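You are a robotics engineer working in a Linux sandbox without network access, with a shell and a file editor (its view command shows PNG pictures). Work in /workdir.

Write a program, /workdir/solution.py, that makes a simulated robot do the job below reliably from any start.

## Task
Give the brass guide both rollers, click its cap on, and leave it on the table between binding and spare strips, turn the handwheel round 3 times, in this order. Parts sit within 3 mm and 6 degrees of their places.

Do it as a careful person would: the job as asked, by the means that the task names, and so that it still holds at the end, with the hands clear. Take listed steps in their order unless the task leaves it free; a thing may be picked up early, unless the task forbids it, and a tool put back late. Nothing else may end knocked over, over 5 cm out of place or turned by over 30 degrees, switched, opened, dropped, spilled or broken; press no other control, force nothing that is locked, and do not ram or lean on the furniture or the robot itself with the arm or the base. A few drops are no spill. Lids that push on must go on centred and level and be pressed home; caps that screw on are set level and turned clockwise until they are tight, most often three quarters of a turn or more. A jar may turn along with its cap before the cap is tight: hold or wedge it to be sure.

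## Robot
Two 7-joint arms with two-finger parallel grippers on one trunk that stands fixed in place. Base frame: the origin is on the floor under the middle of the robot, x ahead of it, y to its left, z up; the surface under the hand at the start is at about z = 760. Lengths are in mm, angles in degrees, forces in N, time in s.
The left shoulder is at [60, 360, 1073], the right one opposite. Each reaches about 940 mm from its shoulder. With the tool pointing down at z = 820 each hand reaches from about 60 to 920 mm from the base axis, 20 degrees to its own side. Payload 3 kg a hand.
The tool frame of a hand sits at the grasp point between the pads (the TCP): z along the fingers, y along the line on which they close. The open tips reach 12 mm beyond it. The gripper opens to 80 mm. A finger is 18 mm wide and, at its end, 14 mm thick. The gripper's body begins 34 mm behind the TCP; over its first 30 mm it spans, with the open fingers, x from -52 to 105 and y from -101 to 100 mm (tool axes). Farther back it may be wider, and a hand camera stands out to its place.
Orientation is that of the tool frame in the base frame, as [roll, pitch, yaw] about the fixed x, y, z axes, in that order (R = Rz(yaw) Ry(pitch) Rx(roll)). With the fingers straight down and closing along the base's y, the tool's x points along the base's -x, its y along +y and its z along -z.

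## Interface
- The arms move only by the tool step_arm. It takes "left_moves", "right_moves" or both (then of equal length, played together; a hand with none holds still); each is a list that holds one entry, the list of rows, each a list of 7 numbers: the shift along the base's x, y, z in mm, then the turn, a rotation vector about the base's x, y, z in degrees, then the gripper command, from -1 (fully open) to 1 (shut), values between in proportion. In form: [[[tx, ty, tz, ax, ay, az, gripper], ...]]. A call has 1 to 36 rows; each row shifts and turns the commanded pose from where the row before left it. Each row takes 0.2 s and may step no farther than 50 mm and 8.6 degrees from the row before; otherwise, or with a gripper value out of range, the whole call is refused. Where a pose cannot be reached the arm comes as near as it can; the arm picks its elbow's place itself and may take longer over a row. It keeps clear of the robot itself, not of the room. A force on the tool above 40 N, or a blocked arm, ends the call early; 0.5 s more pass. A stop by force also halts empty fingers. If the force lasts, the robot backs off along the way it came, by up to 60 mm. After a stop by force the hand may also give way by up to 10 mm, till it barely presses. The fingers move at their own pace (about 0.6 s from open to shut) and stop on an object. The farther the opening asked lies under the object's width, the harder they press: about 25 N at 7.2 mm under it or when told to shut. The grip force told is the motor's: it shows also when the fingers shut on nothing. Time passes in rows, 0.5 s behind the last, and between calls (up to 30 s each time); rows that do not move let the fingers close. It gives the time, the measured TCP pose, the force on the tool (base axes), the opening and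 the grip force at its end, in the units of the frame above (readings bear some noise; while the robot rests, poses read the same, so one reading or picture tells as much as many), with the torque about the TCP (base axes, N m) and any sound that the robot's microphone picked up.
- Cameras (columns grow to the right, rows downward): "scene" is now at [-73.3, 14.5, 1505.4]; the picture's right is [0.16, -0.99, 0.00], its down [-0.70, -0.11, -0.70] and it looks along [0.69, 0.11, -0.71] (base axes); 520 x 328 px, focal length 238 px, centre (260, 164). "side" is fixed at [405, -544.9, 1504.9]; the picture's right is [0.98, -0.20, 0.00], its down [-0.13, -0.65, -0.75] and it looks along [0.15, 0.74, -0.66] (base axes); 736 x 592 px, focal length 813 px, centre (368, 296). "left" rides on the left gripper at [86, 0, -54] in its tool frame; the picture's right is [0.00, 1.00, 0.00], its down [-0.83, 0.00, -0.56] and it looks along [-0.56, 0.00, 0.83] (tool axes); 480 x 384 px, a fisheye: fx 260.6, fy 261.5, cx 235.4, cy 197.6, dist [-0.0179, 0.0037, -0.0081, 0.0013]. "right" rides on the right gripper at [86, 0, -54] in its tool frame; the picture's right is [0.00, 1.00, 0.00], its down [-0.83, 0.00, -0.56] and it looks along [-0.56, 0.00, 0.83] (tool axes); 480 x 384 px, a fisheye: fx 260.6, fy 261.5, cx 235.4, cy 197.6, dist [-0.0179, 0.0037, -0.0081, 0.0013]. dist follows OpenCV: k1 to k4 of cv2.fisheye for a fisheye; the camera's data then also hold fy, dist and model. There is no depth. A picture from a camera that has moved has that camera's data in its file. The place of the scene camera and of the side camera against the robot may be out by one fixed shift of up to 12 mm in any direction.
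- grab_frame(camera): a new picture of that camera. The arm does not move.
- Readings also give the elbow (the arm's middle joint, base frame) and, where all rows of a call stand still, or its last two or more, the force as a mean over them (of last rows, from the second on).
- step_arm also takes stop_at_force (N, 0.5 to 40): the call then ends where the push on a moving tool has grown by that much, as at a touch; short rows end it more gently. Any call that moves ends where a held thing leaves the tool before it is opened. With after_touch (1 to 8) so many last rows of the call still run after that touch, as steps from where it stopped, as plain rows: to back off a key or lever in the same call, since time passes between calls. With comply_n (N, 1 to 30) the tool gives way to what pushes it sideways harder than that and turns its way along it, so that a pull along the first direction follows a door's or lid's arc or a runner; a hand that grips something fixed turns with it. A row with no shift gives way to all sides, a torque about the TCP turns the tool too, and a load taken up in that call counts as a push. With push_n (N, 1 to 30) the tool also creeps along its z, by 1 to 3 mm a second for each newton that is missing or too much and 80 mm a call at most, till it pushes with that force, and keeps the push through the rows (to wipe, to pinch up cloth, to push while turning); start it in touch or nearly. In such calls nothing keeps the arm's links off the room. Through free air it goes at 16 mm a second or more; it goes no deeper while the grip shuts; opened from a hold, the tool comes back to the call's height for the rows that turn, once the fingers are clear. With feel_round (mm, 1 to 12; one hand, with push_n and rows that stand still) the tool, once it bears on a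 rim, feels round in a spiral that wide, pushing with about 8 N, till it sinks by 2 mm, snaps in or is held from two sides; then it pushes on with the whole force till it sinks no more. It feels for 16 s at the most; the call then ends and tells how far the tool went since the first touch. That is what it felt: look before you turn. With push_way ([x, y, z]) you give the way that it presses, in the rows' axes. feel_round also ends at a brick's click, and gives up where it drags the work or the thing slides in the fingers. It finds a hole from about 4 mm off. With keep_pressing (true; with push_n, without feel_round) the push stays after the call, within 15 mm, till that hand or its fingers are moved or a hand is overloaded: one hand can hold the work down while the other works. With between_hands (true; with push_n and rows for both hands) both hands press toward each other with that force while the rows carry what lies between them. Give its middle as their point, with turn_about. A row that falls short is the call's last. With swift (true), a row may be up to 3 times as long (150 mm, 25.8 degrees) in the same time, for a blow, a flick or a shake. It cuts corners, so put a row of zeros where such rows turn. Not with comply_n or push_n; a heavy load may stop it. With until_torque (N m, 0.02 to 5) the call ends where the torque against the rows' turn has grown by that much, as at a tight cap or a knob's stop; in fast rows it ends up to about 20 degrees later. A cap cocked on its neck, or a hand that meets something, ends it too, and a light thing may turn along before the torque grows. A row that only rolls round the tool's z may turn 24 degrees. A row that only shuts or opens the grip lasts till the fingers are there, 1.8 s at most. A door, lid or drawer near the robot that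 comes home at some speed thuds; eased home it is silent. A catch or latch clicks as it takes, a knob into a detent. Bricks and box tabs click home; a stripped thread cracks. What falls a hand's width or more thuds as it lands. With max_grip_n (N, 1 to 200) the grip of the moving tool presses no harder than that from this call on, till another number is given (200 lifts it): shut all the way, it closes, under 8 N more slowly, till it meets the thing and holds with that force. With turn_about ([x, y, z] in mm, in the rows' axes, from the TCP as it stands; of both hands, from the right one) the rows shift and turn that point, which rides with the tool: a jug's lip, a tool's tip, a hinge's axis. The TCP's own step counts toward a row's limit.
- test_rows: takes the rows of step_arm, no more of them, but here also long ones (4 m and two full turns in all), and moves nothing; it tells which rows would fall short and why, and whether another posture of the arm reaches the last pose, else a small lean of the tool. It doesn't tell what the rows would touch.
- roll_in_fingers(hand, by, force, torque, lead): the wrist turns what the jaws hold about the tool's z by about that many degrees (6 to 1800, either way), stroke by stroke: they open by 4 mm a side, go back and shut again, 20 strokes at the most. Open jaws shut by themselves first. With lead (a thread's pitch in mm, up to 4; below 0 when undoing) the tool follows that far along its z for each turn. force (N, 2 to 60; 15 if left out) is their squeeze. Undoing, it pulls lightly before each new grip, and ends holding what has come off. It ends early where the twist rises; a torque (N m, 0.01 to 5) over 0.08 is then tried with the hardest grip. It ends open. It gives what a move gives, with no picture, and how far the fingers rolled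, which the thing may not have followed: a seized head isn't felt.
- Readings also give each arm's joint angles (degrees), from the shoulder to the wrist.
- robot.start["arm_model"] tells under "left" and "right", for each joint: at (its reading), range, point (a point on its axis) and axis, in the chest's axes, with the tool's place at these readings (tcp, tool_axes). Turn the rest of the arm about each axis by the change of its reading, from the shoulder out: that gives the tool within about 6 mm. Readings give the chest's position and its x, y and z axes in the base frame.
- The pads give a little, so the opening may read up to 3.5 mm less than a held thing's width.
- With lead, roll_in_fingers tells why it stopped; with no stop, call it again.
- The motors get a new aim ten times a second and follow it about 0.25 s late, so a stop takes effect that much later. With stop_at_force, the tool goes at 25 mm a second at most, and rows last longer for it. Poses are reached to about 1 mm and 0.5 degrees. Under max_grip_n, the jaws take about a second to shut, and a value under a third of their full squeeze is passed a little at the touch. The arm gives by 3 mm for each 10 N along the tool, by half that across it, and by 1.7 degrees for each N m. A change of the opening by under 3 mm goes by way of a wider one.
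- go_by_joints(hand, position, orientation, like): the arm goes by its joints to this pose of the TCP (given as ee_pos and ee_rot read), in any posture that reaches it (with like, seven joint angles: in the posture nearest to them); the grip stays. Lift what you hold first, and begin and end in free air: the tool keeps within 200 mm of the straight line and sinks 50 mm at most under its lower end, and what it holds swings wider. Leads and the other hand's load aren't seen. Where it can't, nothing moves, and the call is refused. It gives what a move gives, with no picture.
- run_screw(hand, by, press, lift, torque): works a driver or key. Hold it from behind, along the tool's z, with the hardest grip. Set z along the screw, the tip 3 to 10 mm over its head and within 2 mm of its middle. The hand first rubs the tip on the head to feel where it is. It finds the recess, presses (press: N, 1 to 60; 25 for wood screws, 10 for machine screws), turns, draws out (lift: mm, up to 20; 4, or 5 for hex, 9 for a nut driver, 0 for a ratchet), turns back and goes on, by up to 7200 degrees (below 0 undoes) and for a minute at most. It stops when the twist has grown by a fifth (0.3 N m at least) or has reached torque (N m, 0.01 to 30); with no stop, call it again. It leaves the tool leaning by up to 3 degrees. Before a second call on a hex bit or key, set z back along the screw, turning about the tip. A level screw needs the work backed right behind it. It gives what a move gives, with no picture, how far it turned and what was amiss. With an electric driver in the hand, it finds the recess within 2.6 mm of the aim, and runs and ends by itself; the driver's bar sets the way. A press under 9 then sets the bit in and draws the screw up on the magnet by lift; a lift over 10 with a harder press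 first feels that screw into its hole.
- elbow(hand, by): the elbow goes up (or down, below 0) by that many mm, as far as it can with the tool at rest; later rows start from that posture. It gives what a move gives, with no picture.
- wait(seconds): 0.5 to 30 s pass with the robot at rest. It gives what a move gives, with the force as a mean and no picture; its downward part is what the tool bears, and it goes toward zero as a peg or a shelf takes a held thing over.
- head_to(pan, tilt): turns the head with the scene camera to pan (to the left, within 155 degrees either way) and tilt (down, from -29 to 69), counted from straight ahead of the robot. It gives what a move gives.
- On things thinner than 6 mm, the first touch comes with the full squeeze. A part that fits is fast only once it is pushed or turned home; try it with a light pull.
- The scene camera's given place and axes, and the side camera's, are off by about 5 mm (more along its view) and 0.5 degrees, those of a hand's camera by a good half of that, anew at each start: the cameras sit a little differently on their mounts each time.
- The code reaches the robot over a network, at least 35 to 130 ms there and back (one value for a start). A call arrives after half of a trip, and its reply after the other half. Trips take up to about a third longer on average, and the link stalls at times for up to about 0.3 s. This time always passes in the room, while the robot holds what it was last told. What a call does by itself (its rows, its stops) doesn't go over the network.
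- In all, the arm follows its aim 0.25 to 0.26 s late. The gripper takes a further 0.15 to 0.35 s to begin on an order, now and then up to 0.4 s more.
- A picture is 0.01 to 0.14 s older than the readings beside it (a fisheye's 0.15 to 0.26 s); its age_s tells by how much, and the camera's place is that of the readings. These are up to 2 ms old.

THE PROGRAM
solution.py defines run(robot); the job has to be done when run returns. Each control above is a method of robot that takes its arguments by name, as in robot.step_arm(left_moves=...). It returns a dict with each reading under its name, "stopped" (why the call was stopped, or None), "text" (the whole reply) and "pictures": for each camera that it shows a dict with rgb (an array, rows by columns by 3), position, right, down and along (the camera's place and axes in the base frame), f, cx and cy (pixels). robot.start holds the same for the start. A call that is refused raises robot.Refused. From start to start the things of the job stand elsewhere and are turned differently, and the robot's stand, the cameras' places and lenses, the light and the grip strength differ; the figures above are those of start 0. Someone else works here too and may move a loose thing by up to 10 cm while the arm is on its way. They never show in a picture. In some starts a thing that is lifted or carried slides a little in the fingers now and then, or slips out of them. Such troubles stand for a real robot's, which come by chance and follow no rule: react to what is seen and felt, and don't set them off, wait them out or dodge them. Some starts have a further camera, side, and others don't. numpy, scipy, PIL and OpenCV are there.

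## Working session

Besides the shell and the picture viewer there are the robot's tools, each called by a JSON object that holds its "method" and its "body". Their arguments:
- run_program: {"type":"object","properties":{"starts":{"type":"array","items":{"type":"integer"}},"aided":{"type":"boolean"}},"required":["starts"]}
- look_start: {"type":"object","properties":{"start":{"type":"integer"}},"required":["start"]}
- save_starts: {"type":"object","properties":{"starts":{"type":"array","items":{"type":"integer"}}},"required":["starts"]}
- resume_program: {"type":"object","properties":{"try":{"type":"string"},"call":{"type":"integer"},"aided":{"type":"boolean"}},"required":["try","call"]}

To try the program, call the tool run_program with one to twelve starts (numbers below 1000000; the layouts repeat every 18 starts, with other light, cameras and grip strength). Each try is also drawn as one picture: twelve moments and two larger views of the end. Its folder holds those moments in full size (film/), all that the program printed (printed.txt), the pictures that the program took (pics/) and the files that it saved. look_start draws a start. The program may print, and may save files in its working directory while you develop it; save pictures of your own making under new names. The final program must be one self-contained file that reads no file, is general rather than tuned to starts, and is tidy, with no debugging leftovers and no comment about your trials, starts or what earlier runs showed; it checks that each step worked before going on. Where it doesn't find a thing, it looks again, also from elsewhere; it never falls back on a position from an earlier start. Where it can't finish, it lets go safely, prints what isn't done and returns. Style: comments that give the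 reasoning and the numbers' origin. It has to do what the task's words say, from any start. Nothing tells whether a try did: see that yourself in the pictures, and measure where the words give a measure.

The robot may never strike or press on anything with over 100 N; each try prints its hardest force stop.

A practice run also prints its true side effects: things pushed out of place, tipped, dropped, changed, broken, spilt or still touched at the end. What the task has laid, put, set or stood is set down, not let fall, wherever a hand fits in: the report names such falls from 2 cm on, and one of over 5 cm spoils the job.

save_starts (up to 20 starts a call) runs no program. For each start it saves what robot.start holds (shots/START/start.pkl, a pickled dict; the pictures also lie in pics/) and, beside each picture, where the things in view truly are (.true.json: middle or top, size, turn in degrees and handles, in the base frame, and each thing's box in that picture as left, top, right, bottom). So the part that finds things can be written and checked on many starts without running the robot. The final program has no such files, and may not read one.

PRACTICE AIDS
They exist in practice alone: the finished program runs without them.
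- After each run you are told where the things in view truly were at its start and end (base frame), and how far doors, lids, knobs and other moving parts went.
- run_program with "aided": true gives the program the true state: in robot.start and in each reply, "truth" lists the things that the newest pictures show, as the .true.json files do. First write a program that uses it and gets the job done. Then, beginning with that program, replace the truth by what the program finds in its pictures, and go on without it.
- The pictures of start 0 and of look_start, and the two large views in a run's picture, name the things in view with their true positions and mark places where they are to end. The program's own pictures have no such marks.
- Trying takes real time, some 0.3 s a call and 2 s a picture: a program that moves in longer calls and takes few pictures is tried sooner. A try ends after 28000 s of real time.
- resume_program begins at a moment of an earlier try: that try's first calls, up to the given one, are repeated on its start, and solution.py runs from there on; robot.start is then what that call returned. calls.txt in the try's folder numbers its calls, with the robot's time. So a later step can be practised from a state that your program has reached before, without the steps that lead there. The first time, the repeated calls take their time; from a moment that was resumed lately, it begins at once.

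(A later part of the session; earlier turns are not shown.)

View /workdir/v/m138.png

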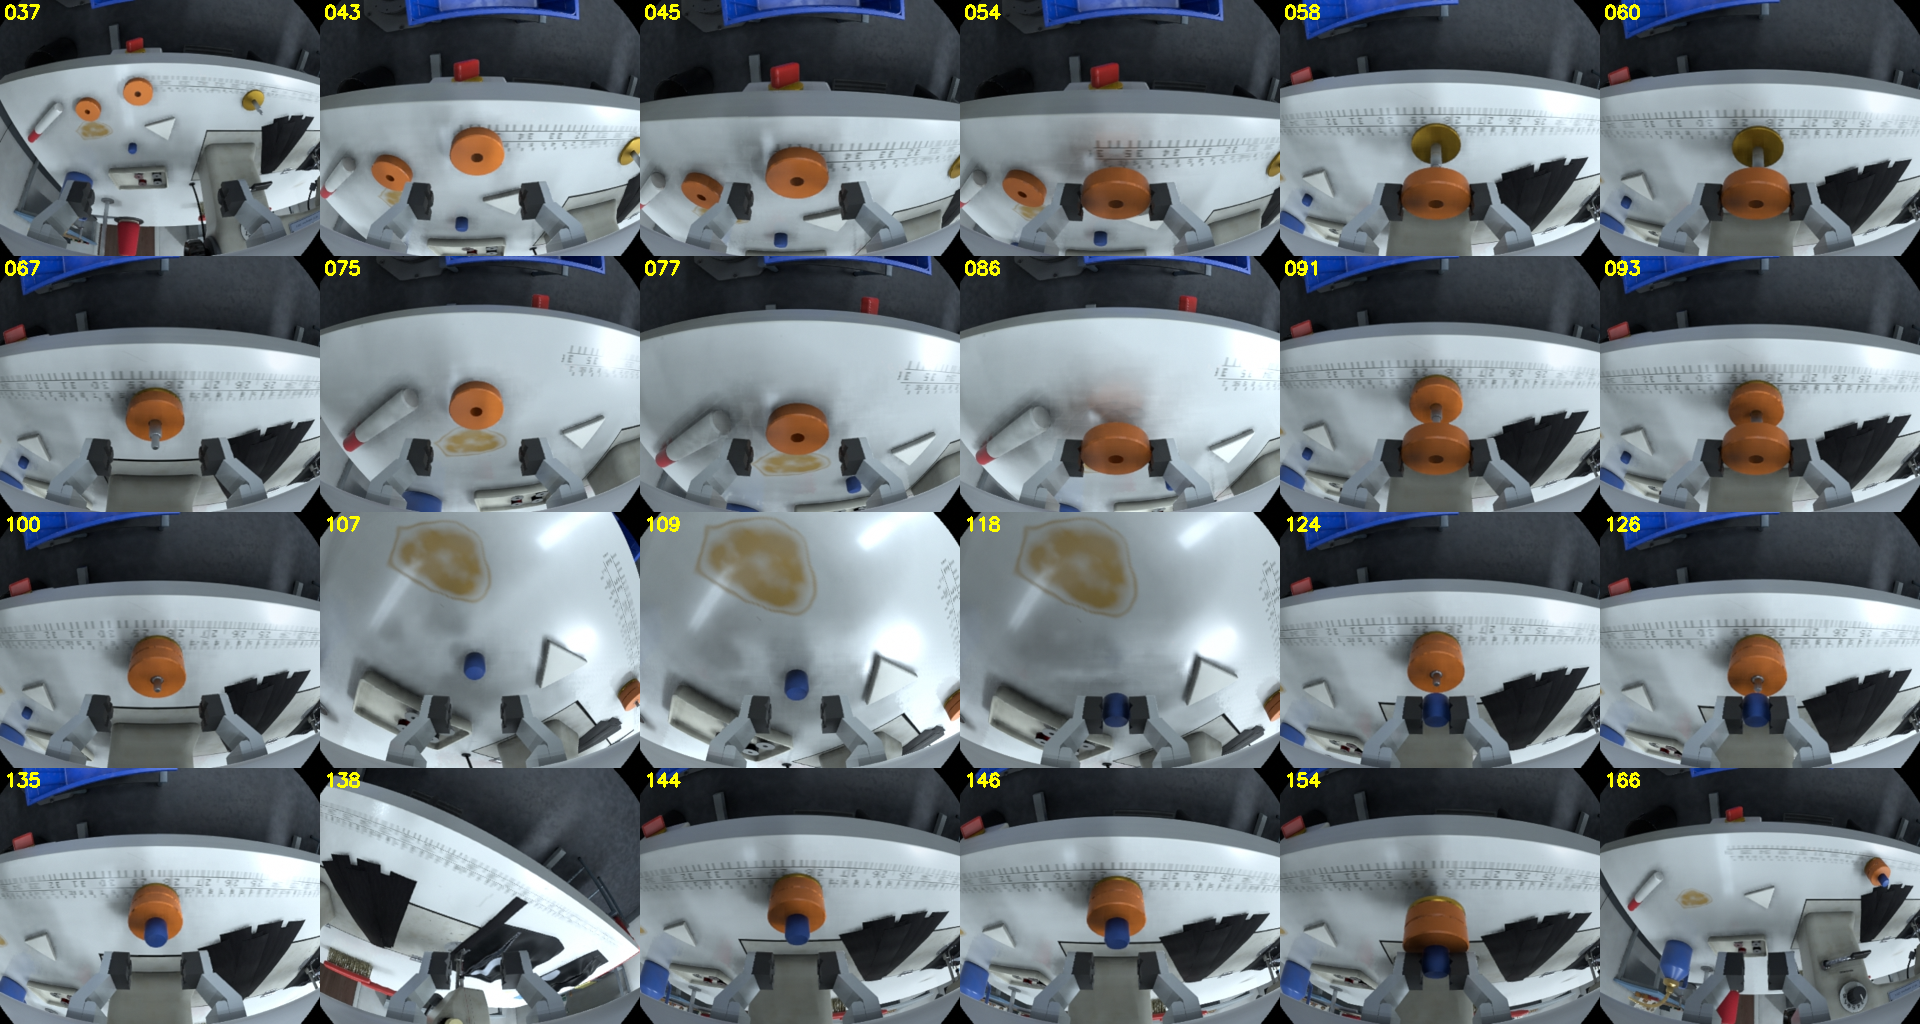

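{"method": "run_program", "body": {"starts": [144,145,146,147,148,149]}}

```text
start 144: the program ran to its end; ended at 476 s after 264 calls; force stops 0; side effects: none; picture: runs/028_start144/film.png
truly, at the start (base frame, mm): table between binding and spare strips top [856.0, 332.0, 760.0], turned -135.0 degrees; brass guide middle [643.0, 113.0, 777.0], turned -159.0 degrees; guide roller middle [549.0, 57.0, 765.0], turned -114.0 degrees; guide roller middle [497.0, 6.0, 765.0], turned -121.0 degrees; guide cap middle [618.0, -73.0, 768.0], turned -143.0 degrees; handwheel middle [698.0, -16.0, 962.0], turned to 0.0 degrees (shut 0.0, open 360.0); speed dial middle [710.0, 53.0, 1037.0], turned to 0.0 degrees (shut -90.0, open 90.0); stitch button middle [758.0, 93.0, 1025.0], slid to -0.0 (shut 0.0, open 3.0); bobbin winder latch middle [752.0, 1.0, 1020.0], turned to -35.0 degrees (shut -35.0, open 10.0); stitch length dial middle [713.0, 86.0, 928.0], turned to -15.0 degrees (shut -105.0, open 105.0); oil can middle [551.0, -254.0, 853.0], turned -35.0 degrees; bobbin winder spindle middle [771.0, 28.0, 1014.0], turned to 0.0 degrees (shut 0.0, open 360.0); red thread cone middle [760.0, -286.0, 890.0], turned -135.0 degrees; reverse lever middle [709.0, 87.0, 868.0], turned to -0.0 degrees (shut 0.0, open 25.0); needle lamp switch middle [836.0, 129.0, 1015.0], turned to -40.0 degrees (shut -40.0, open 40.0); marker cap middle [423.0, -172.0, 768.0], turned 169.0 degrees
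truly, at the end (base frame, mm): table between binding and spare strips top [856.0, 332.0, 760.0], turned -135.0 degrees; brass guide middle [857.0, 334.0, 777.0], turned -149.0 degrees; guide roller middle [857.0, 334.0, 769.0], turned -58.0 degrees; guide roller middle [857.0, 334.0, 780.0], turned -76.0 degrees; guide cap middle [857.0, 334.0, 795.0], turned -173.0 degrees; handwheel middle [698.0, -16.0, 962.0], turned to 1094.7 degrees (shut 0.0, open 360.0); speed dial middle [710.0, 53.0, 1037.0], turned to 0.0 degrees (shut -90.0, open 90.0); stitch length dial middle [713.0, 86.0, 928.0], turned to -15.0 degrees (shut -105.0, open 105.0); stitch button middle [758.0, 93.0, 1025.0], slid to -0.0 (shut 0.0, open 3.0); bobbin winder latch middle [752.0, 1.0, 1020.0], turned to -35.0 degrees (shut -35.0, open 10.0); bobbin winder spindle middle [771.0, 28.0, 1014.0], turned to 0.0 degrees (shut 0.0, open 360.0); reverse lever middle [709.0, 87.0, 868.0], turned to -0.0 degrees (shut 0.0, open 25.0); white tailor's chalk middle [600.0, 11.0, 763.0], turned -115.0 degrees; marker pen middle [430.0, -122.0, 769.0], turned 169.0 degrees; white bobbin middle [684.0, -91.0, 768.0], turned -135.0 degrees; power switch middle [486.0, 58.0, 682.0], turned to 40.0 degrees (shut -40.0, open 40.0)
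truly, parts that move: handwheel turns from 0 (shut) to 360 (open) degrees: 0 at the start, 0 to 1094.7 on the way, 1094.7 at the end; speed dial turns from -90 (shut) to 90 (open) degrees: 0 at the start, 0 to 0 on the way, 0 at the end; stitch button slides from 0 (shut) to 3 (open) mm: -0 at the start, -0 to -0 on the way, -0 at the end; bobbin winder latch turns from -35 (shut) to 10 (open) degrees: -35 at the start, -35 to -35 on the way, -35 at the end; stitch length dial turns from -105 (shut) to 105 (open) degrees: -15 at the start, -15 to -15 on the way, -15 at the end; bobbin winder spindle turns from 0 (shut) to 360 (open) degrees: 0 at the start, 0 to 0 on the way, 0 at the end; reverse lever turns from 0 (shut) to 25 (open) degrees: -0 at the start, -0 to -0 on the way, -0 at the end; needle lamp switch turns from -40 (shut) to 40 (open) degrees: -40 at the start, -40 to -40 on the way, -40 at the end
Done.

start 145: the program ran to its end; ended at 467 s after 259 calls; force stops 0; side effects: none; picture: runs/028_start145/film.png
truly, at the start (base frame, mm): table between binding and spare strips top [891.0, 297.0, 760.0], turned -135.0 degrees; brass guide middle [676.0, 72.0, 777.0], turned -140.0 degrees; guide roller middle [604.0, 34.0, 765.0], turned -141.0 degrees; guide roller middle [535.0, -34.0, 765.0], turned -155.0 degrees; guide cap middle [547.0, -94.0, 768.0], turned -147.0 degrees; handwheel middle [734.0, -51.0, 962.0], turned to 0.0 degrees (shut 0.0, open 360.0); stitch button middle [793.0, 58.0, 1025.0], slid to -0.0 (shut 0.0, open 3.0); speed dial middle [745.0, 17.0, 1037.0], turned to 0.0 degrees (shut -90.0, open 90.0); counter reset button middle [775.0, 40.0, 1025.0], slid to -0.0 (shut 0.0, open 3.0);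 red thread cone middle [796.0, -322.0, 890.0], turned -135.0 degrees; oil can middle [587.0, -290.0, 853.0], turned -35.0 degrees; stitch length dial middle [748.0, 51.0, 928.0], turned to -15.0 degrees (shut -105.0, open 105.0); needle lamp switch middle [871.0, 94.0, 1015.0], turned to -40.0 degrees (shut -40.0, open 40.0); bobbin winder latch middle [788.0, -34.0, 1020.0], turned to -35.0 degrees (shut -35.0, open 10.0); bobbin winder spindle middle [807.0, -8.0, 1014.0], turned to 0.0 degrees (shut 0.0, open 360.0); upper tension knob middle [952.0, 250.0, 1010.0], turned to 0.0 degrees (shut -150.0, open 150.0)
truly, at the end (base frame, mm): table between binding and spare strips top [891.0, 297.0, 760.0], turned -135.0 degrees; brass guide middle [894.0, 298.0, 777.0], turned -124.0 degrees; guide roller middle [893.0, 297.0, 769.0], turned -125.0 degrees; guide roller middle [893.0, 297.0, 780.0], turned -133.0 degrees; guide cap middle [894.0, 298.0, 795.0], turned -153.0 degrees; handwheel middle [734.0, -51.0, 962.0], turned to 1090.8 degrees (shut 0.0, open 360.0); speed dial middle [745.0, 17.0, 1037.0], turned to 0.0 degrees (shut -90.0, open 90.0); stitch length dial middle [748.0, 51.0, 928.0], turned to -15.0 degrees (shut -105.0, open 105.0); bobbin winder latch middle [788.0, -34.0, 1020.0], turned to -35.0 degrees (shut -35.0, open 10.0); bobbin winder spindle middle [807.0, -8.0, 1014.0], turned to 0.0 degrees (shut 0.0, open 360.0); reverse lever middle [744.0, 52.0, 868.0], turned to -0.0 degrees (shut 0.0, open 25.0); white tailor's chalk middle [635.0, -23.0, 763.0], turned -116.0 degrees; marker pen middle [466.0, -157.0, 769.0], turned 169.0 degrees; white bobbin middle [720.0, -126.0, 768.0], turned -135.0 degrees; empty bobbin middle [694.0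, -157.0, 768.0], turned -135.0 degrees; marker cap middle [458.0, -207.0, 768.0], turned 169.0 degrees
truly, parts that move: handwheel turns from 0 (shut) to 360 (open) degrees: 0 at the start, 0 to 1090.8 on the way, 1090.8 at the end; stitch button slides from 0 (shut) to 3 (open) mm: -0 at the start, -0 to -0 on the way, -0 at the end; speed dial turns from -90 (shut) to 90 (open) degrees: 0 at the start, 0 to 0 on the way, 0 at the end; counter reset button slides from 0 (shut) to 3 (open) mm: -0 at the start, -0 to -0 on the way, -0 at the end; stitch length dial turns from -105 (shut) to 105 (open) degrees: -15 at the start, -15 to -15 on the way, -15 at the end; needle lamp switch turns from -40 (shut) to 40 (open) degrees: -40 at the start, -40 to -40 on the way, -40 at the end; bobbin winder latch turns from -35 (shut) to 10 (open) degrees: -35 at the start, -35 to -35 on the way, -35 at the end; bobbin winder spindle turns from 0 (shut) to 360 (open) degrees: 0 at the start, 0 to 0 on the way, 0 at the end
Done.

start 146: the program ran to its end; ended at 459 s after 254 calls; force stops 0; side effects: none; picture: runs/028_start146/film.png
truly, at the start (base frame, mm): table between binding and spare strips top [856.0, 333.0, 760.0], turned -135.0 degrees; brass guide middle [668.0, 153.0, 777.0], turned -57.0 degrees; guide roller middle [546.0, 52.0, 765.0], turned -132.0 degrees; guide roller middle [470.0, -20.0, 765.0], turned -141.0 degrees; guide cap middle [534.0, -58.0, 768.0], turned -21.0 degrees; handwheel middle [698.0, -16.0, 962.0], turned to 0.0 degrees (shut 0.0, open 360.0); speed dial middle [710.0, 53.0, 1037.0], turned to 0.0 degrees (shut -90.0, open 90.0); stitch length dial middle [713.0, 86.0, 928.0], turned to -15.0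 degrees (shut -105.0, open 105.0); needle lamp switch middle [836.0, 129.0, 1015.0], turned to -40.0 degrees (shut -40.0, open 40.0); bobbin winder spindle middle [771.0, 28.0, 1014.0], turned to 0.0 degrees (shut 0.0, open 360.0); bobbin winder latch middle [752.0, 1.0, 1020.0], turned to -35.0 degrees (shut -35.0, open 10.0); reverse lever middle [708.0, 87.0, 868.0], turned to -0.0 degrees (shut 0.0, open 25.0); upper tension knob middle [917.0, 285.0, 1010.0], turned to 0.0 degrees (shut -150.0, open 150.0); oil can middle [551.0, -254.0, 853.0], turned -35.0 degrees; red thread cone middle [760.0, -286.0, 890.0], turned -135.0 degrees; marker pen middle [430.0, -122.0, 769.0], turned 169.0 degrees
truly, at the end (base frame, mm): table between binding and spare strips top [856.0, 333.0, 760.0], turned -135.0 degrees; brass guide middle [856.0, 333.0, 777.0], turned -41.0 degrees; guide roller middle [856.0, 333.0, 769.0], turned -86.0 degrees; guide roller middle [856.0, 333.0, 780.0], turned -103.0 degrees; guide cap middle [856.0, 333.0, 795.0], turned 9.0 degrees; handwheel middle [698.0, -16.0, 962.0], turned to 1094.7 degrees (shut 0.0, open 360.0); speed dial middle [710.0, 53.0, 1037.0], turned to 0.0 degrees (shut -90.0, open 90.0); counter reset button middle [740.0, 75.0, 1025.0], slid to -0.0 (shut 0.0, open 3.0); stitch length dial middle [713.0, 86.0, 928.0], turned to -15.0 degrees (shut -105.0, open 105.0); stitch button middle [758.0, 93.0, 1025.0], slid to -0.0 (shut 0.0, open 3.0); bobbin winder latch middle [752.0, 1.0, 1020.0], turned to -35.0 degrees (shut -35.0, open 10.0); bobbin winder spindle middle [771.0, 28.0, 1014.0], turned to 0.0 degrees (shut 0.0, open 360.0); reverse lever middle [708.0, 87.0, 868.0], turned to -0.0 degrees (shut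 0.0, open 25.0); white tailor's chalk middle [600.0, 12.0, 763.0], turned -115.0 degrees; needle lamp switch middle [836.0, 129.0, 1015.0], turned to -40.0 degrees (shut -40.0, open 40.0); marker pen middle [430.0, -122.0, 769.0], turned 169.0 degrees
truly, parts that move: handwheel turns from 0 (shut) to 360 (open) degrees: 0 at the start, -0.1 to 1094.7 on the way, 1094.7 at the end; speed dial turns from -90 (shut) to 90 (open) degrees: 0 at the start, 0 to 0 on the way, 0 at the end; stitch length dial turns from -105 (shut) to 105 (open) degrees: -15 at the start, -15 to -15 on the way, -15 at the end; needle lamp switch turns from -40 (shut) to 40 (open) degrees: -40 at the start, -40 to -40 on the way, -40 at the end; bobbin winder spindle turns from 0 (shut) to 360 (open) degrees: 0 at the start, 0 to 0 on the way, 0 at the end; bobbin winder latch turns from -35 (shut) to 10 (open) degrees: -35 at the start, -35 to -35 on the way, -35 at the end; reverse lever turns from 0 (shut) to 25 (open) degrees: -0 at the start, -0 to -0 on the way, -0 at the end; upper tension knob turns from -150 (shut) to 150 (open) degrees: 0 at the start, 0 to 0 on the way, 0 at the end
Done.

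start 147: the program ran to its end; ended at 462 s after 259 calls; force stops 0; side effects: none; picture: runs/028_start147/film.png
truly, at the start (base frame, mm): table between binding and spare strips top [820.0, 297.0, 760.0], turned -135.0 degrees; brass guide middle [567.0, 74.0, 777.0], turned -140.0 degrees; guide roller middle [493.0, 0.0, 765.0], turned -143.0 degrees; guide roller middle [447.0, -53.0, 765.0], turned -142.0 degrees; guide cap middle [586.0, -91.0, 768.0], turned -136.0 degrees; handwheel middle [663.0, -51.0, 962.0], turned to 0.0 degrees (shut 0.0, open 360.0); speed dial middle [674.0, 17.0, 1037.0], turned to 0.0 degrees (shut -90.0, open 90.0); bobbin winder latch middle [717.0, -34.0, 1020.0], turned to -35.0 degrees (shut -35.0, open 10.0); stitch length dial middle [678.0, 51.0, 928.0], turned to -15.0 degrees (shut -105.0, open 105.0); needle lamp switch middle [800.0, 94.0, 1015.0], turned to -40.0 degrees (shut -40.0, open 40.0); bobbin winder spindle middle [736.0, -8.0, 1014.0], turned to 0.0 degrees (shut 0.0, open 360.0); red thread cone middle [725.0, -322.0, 890.0], turned -135.0 degrees; oil can middle [516.0, -290.0, 853.0], turned -35.0 degrees; reverse lever middle [673.0, 52.0, 868.0], turned to -0.0 degrees (shut 0.0, open 25.0); upper tension knob middle [881.0, 250.0, 1010.0], turned to 0.0 degrees (shut -150.0, open 150.0); marker cap middle [387.0, -207.0, 768.0], turned 169.0 degrees
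truly, at the end (base frame, mm): table between binding and spare strips top [820.0, 297.0, 760.0], turned -135.0 degrees; brass guide middle [821.0, 297.0, 777.0], turned -126.0 degrees; guide roller middle [821.0, 296.0, 769.0], turned -99.0 degrees; guide roller middle [821.0, 296.0, 780.0], turned -127.0 degrees; guide cap middle [821.0, 297.0, 795.0], turned 179.0 degrees; handwheel middle [663.0, -51.0, 962.0], turned to 1094.5 degrees (shut 0.0, open 360.0); speed dial middle [674.0, 17.0, 1037.0], turned to 0.0 degrees (shut -90.0, open 90.0); counter reset button middle [704.0, 40.0, 1025.0], slid to -0.0 (shut 0.0, open 3.0); stitch length dial middle [678.0, 51.0, 928.0], turned to -15.0 degrees (shut -105.0, open 105.0); stitch button middle [723.0, 58.0, 1025.0], slid to -0.0 (shut 0.0, open 3.0); bobbin winder latch middle [717.0, -34.0, 1020.0], turned to -35.0 degrees (shut -35.0, open 10.0); bobbin winder spindle middle [736.0, -8.0, 1014.0], turned to 0.0 degrees (shut 0.0, open 360.0); reverse lever middle [673.0, 52.0, 868.0], turned to -0.0 degrees (shut 0.0, open 25.0); white tailor's chalk middle [565.0, -24.0, 763.0], turned -115.0 degrees; marker pen middle [395.0, -157.0, 769.0], turned 169.0 degrees; power switch middle [451.0, 23.0, 682.0], turned to 40.0 degrees (shut -40.0, open 40.0)
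truly, parts that move: handwheel turns from 0 (shut) to 360 (open) degrees: 0 at the start, 0 to 1094.5 on the way, 1094.5 at the end; speed dial turns from -90 (shut) to 90 (open) degrees: 0 at the start, 0 to 0 on the way, 0 at the end; bobbin winder latch turns from -35 (shut) to 10 (open) degrees: -35 at the start, -35 to -35 on the way, -35 at the end; stitch length dial turns from -105 (shut) to 105 (open) degrees: -15 at the start, -15 to -15 on the way, -15 at the end; needle lamp switch turns from -40 (shut) to 40 (open) degrees: -40 at the start, -40 to -40 on the way, -40 at the end; bobbin winder spindle turns from 0 (shut) to 360 (open) degrees: 0 at the start, 0 to 0 on the way, 0 at the end; reverse lever turns from 0 (shut) to 25 (open) degrees: -0 at the start, -0 to -0 on the way, -0 at the end; upper tension knob turns from -150 (shut) to 150 (open) degrees: 0 at the start, 0 to 0 on the way, 0 at the end
Done.

start 148: the program ran to its end; ended at 456 s after 255 calls; force stops 0; side effects: none; picture: runs/028_start148/film.png
truly, at the start (base frame, mm): table between binding and spare strips top [820.0, 297.0, 760.0], turned -135.0 degrees; brass guide middle [582.0, 77.0, 777.0], turned -104.0 degrees; guide roller middle [505.0, 6.0, 765.0], turned -135.0 degrees; guide roller middle [446.0, -66.0, 765.0], turned 16.0 degrees; guide cap middle [522.0, -118.0, 768.0], turned -157.0 degrees; handwheel middle [663.0, -51.0, 962.0], turned to 0.0 degrees (shut 0.0, open 360.0); speed dial middle [674.0, 17.0, 1037.0], turned to 0.0 degrees (shut -90.0, open 90.0); counter reset button middle [704.0, 40.0, 1025.0], slid to -0.0 (shut 0.0, open 3.0); bobbin winder latch middle [717.0, -34.0, 1020.0], turned to -35.0 degrees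 (shut -35.0, open 10.0); stitch length dial middle [678.0, 51.0, 928.0], turned to -15.0 degrees (shut -105.0, open 105.0); bobbin winder spindle middle [736.0, -8.0, 1014.0], turned to 0.0 degrees (shut 0.0, open 360.0); needle lamp switch middle [800.0, 94.0, 1015.0], turned to -40.0 degrees (shut -40.0, open 40.0); red thread cone middle [725.0, -322.0, 890.0], turned -135.0 degrees; reverse lever middle [673.0, 52.0, 868.0], turned to -0.0 degrees (shut 0.0, open 25.0); oil can middle [516.0, -290.0, 853.0], turned -35.0 degrees; upper tension knob middle [881.0, 250.0, 1010.0], turned to 0.0 degrees (shut -150.0, open 150.0)
truly, at the end (base frame, mm): table between binding and spare strips top [820.0, 297.0, 760.0], turned -135.0 degrees; brass guide middle [819.0, 300.0, 777.0], turned -89.0 degrees; guide roller middle [818.0, 300.0, 769.0], turned -105.0 degrees; guide roller middle [819.0, 300.0, 780.0], turned 30.0 degrees; guide cap middle [819.0, 300.0, 795.0], turned -141.0 degrees; handwheel middle [663.0, -51.0, 962.0], turned to 1089.4 degrees (shut 0.0, open 360.0); speed dial middle [674.0, 17.0, 1037.0], turned to 0.0 degrees (shut -90.0, open 90.0); stitch length dial middle [678.0, 51.0, 928.0], turned to -15.0 degrees (shut -105.0, open 105.0); stitch button middle [723.0, 58.0, 1025.0], slid to -0.0 (shut 0.0, open 3.0); bobbin winder latch middle [717.0, -34.0, 1020.0], turned to -35.0 degrees (shut -35.0, open 10.0); bobbin winder spindle middle [736.0, -8.0, 1014.0], turned to 0.0 degrees (shut 0.0, open 360.0); reverse lever middle [673.0, 52.0, 868.0], turned to -0.0 degrees (shut 0.0, open 25.0); white tailor's chalk middle [565.0, -24.0, 763.0], turned -115.0 degrees; marker pen middle [395.0, -157.0, 769.0], turned 169.0 degrees;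 power switch middle [451.0, 23.0, 682.0], turned to 40.0 degrees (shut -40.0, open 40.0); white bobbin middle [649.0, -126.0, 768.0], turned -135.0 degrees
truly, parts that move: handwheel turns from 0 (shut) to 360 (open) degrees: 0 at the start, -0.2 to 1089.4 on the way, 1089.4 at the end; speed dial turns from -90 (shut) to 90 (open) degrees: 0 at the start, 0 to 0 on the way, 0 at the end; counter reset button slides from 0 (shut) to 3 (open) mm: -0 at the start, -0 to -0 on the way, -0 at the end; bobbin winder latch turns from -35 (shut) to 10 (open) degrees: -35 at the start, -35 to -35 on the way, -35 at the end; stitch length dial turns from -105 (shut) to 105 (open) degrees: -15 at the start, -15 to -15 on the way, -15 at the end; bobbin winder spindle turns from 0 (shut) to 360 (open) degrees: 0 at the start, 0 to 0 on the way, 0 at the end; needle lamp switch turns from -40 (shut) to 40 (open) degrees: -40 at the start, -40 to -40 on the way, -40 at the end; reverse lever turns from 0 (shut) to 25 (open) degrees: -0 at the start, -0 to -0 on the way, -0 at the end
Done.

start 149: the program ran to its end; ended at 489 s after 270 calls; force stops 0; side effects: none; picture: runs/028_start149/film.png
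truly, at the start (base frame, mm): table between binding and spare strips top [820.0, 297.0, 760.0], turned -135.0 degrees; brass guide middle [542.0, 62.0, 777.0], turned -137.0 degrees; guide roller middle [498.0, 13.0, 765.0], turned -138.0 degrees; guide roller middle [544.0, -109.0, 765.0], turned -153.0 degrees; guide cap middle [622.0, -68.0, 768.0], turned -112.0 degrees; handwheel middle [663.0, -51.0, 962.0], turned to 0.0 degrees (shut 0.0, open 360.0); bobbin winder latch middle [717.0, -34.0, 1020.0], turned to -35.0 degrees (shut -35.0, open 10.0); speed dial middle [674.0, 17.0, 1037.0], turned to 0.0 degrees (shut -90.0, open 90.0); bobbin winder spindle middle [736.0, -8.0, 1014.0], turned to 0.0 degrees (shut 0.0, open 360.0); stitch button middle [723.0, 58.0, 1025.0], slid to -0.0 (shut 0.0, open 3.0); stitch length dial middle [678.0, 51.0, 928.0], turned to -15.0 degrees (shut -105.0, open 105.0); red thread cone middle [725.0, -322.0, 890.0], turned -135.0 degrees; reverse lever middle [673.0, 52.0, 868.0], turned to -0.0 degrees (shut 0.0, open 25.0); needle lamp switch middle [800.0, 94.0, 1015.0], turned to -40.0 degrees (shut -40.0, open 40.0); oil can middle [516.0, -290.0, 853.0], turned -35.0 degrees; upper tension knob middle [881.0, 250.0, 1010.0], turned to 0.0 degrees (shut -150.0, open 150.0)
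truly, at the end (base frame, mm): table between binding and spare strips top [820.0, 297.0, 760.0], turned -135.0 degrees; brass guide middle [821.0, 298.0, 777.0], turned -107.0 degrees; guide roller middle [821.0, 298.0, 769.0], turned -91.0 degrees; guide roller middle [821.0, 298.0, 780.0], turned -120.0 degrees; guide cap middle [821.0, 298.0, 795.0], turned 164.0 degrees; handwheel middle [663.0, -51.0, 962.0], turned to 1088.2 degrees (shut 0.0, open 360.0); speed dial middle [674.0, 17.0, 1037.0], turned to 0.0 degrees (shut -90.0, open 90.0); stitch length dial middle [678.0, 51.0, 928.0], turned to -15.0 degrees (shut -105.0, open 105.0); bobbin winder latch middle [717.0, -34.0, 1020.0], turned to -35.0 degrees (shut -35.0, open 10.0); bobbin winder spindle middle [736.0, -8.0, 1014.0], turned to 0.0 degrees (shut 0.0, open 360.0); reverse lever middle [673.0, 52.0, 868.0], turned to -0.0 degrees (shut 0.0, open 25.0); white tailor's chalk middle [565.0, -24.0, 763.0], turned -115.0 degrees; needle lamp switch middle [800.0, 94.0, 1015.0], turned to -40.0 degrees (shut -40.0, open 40.0); marker pen middle [395.0, -157.0, 769.0], turned 169.0 degrees; white bobbin middle [649.0, -126.0, 768.0], turned -135.0 degrees; power switch middle [451.0, 23.0, 682.0], turned to 40.0 degrees (shut -40.0, open 40.0)
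truly, parts that move: handwheel turns from 0 (shut) to 360 (open) degrees: 0 at the start, -0.3 to 1088.2 on the way, 1088.2 at the end; bobbin winder latch turns from -35 (shut) to 10 (open) degrees: -35 at the start, -35 to -35 on the way, -35 at the end; speed dial turns from -90 (shut) to 90 (open) degrees: 0 at the start, 0 to 0 on the way, 0 at the end; bobbin winder spindle turns from 0 (shut) to 360 (open) degrees: 0 at the start, 0 to 0 on the way, 0 at the end; stitch button slides from 0 (shut) to 3 (open) mm: -0 at the start, -0 to -0 on the way, -0 at the end; stitch length dial turns from -105 (shut) to 105 (open) degrees: -15 at the start, -15 to -15 on the way, -15 at the end; reverse lever turns from 0 (shut) to 25 (open) degrees: -0 at the start, -0 to -0 on the way, -0 at the end; needle lamp switch turns from -40 (shut) to 40 (open) degrees: -40 at the start, -40 to -40 on the way, -40 at the end
Done.
```

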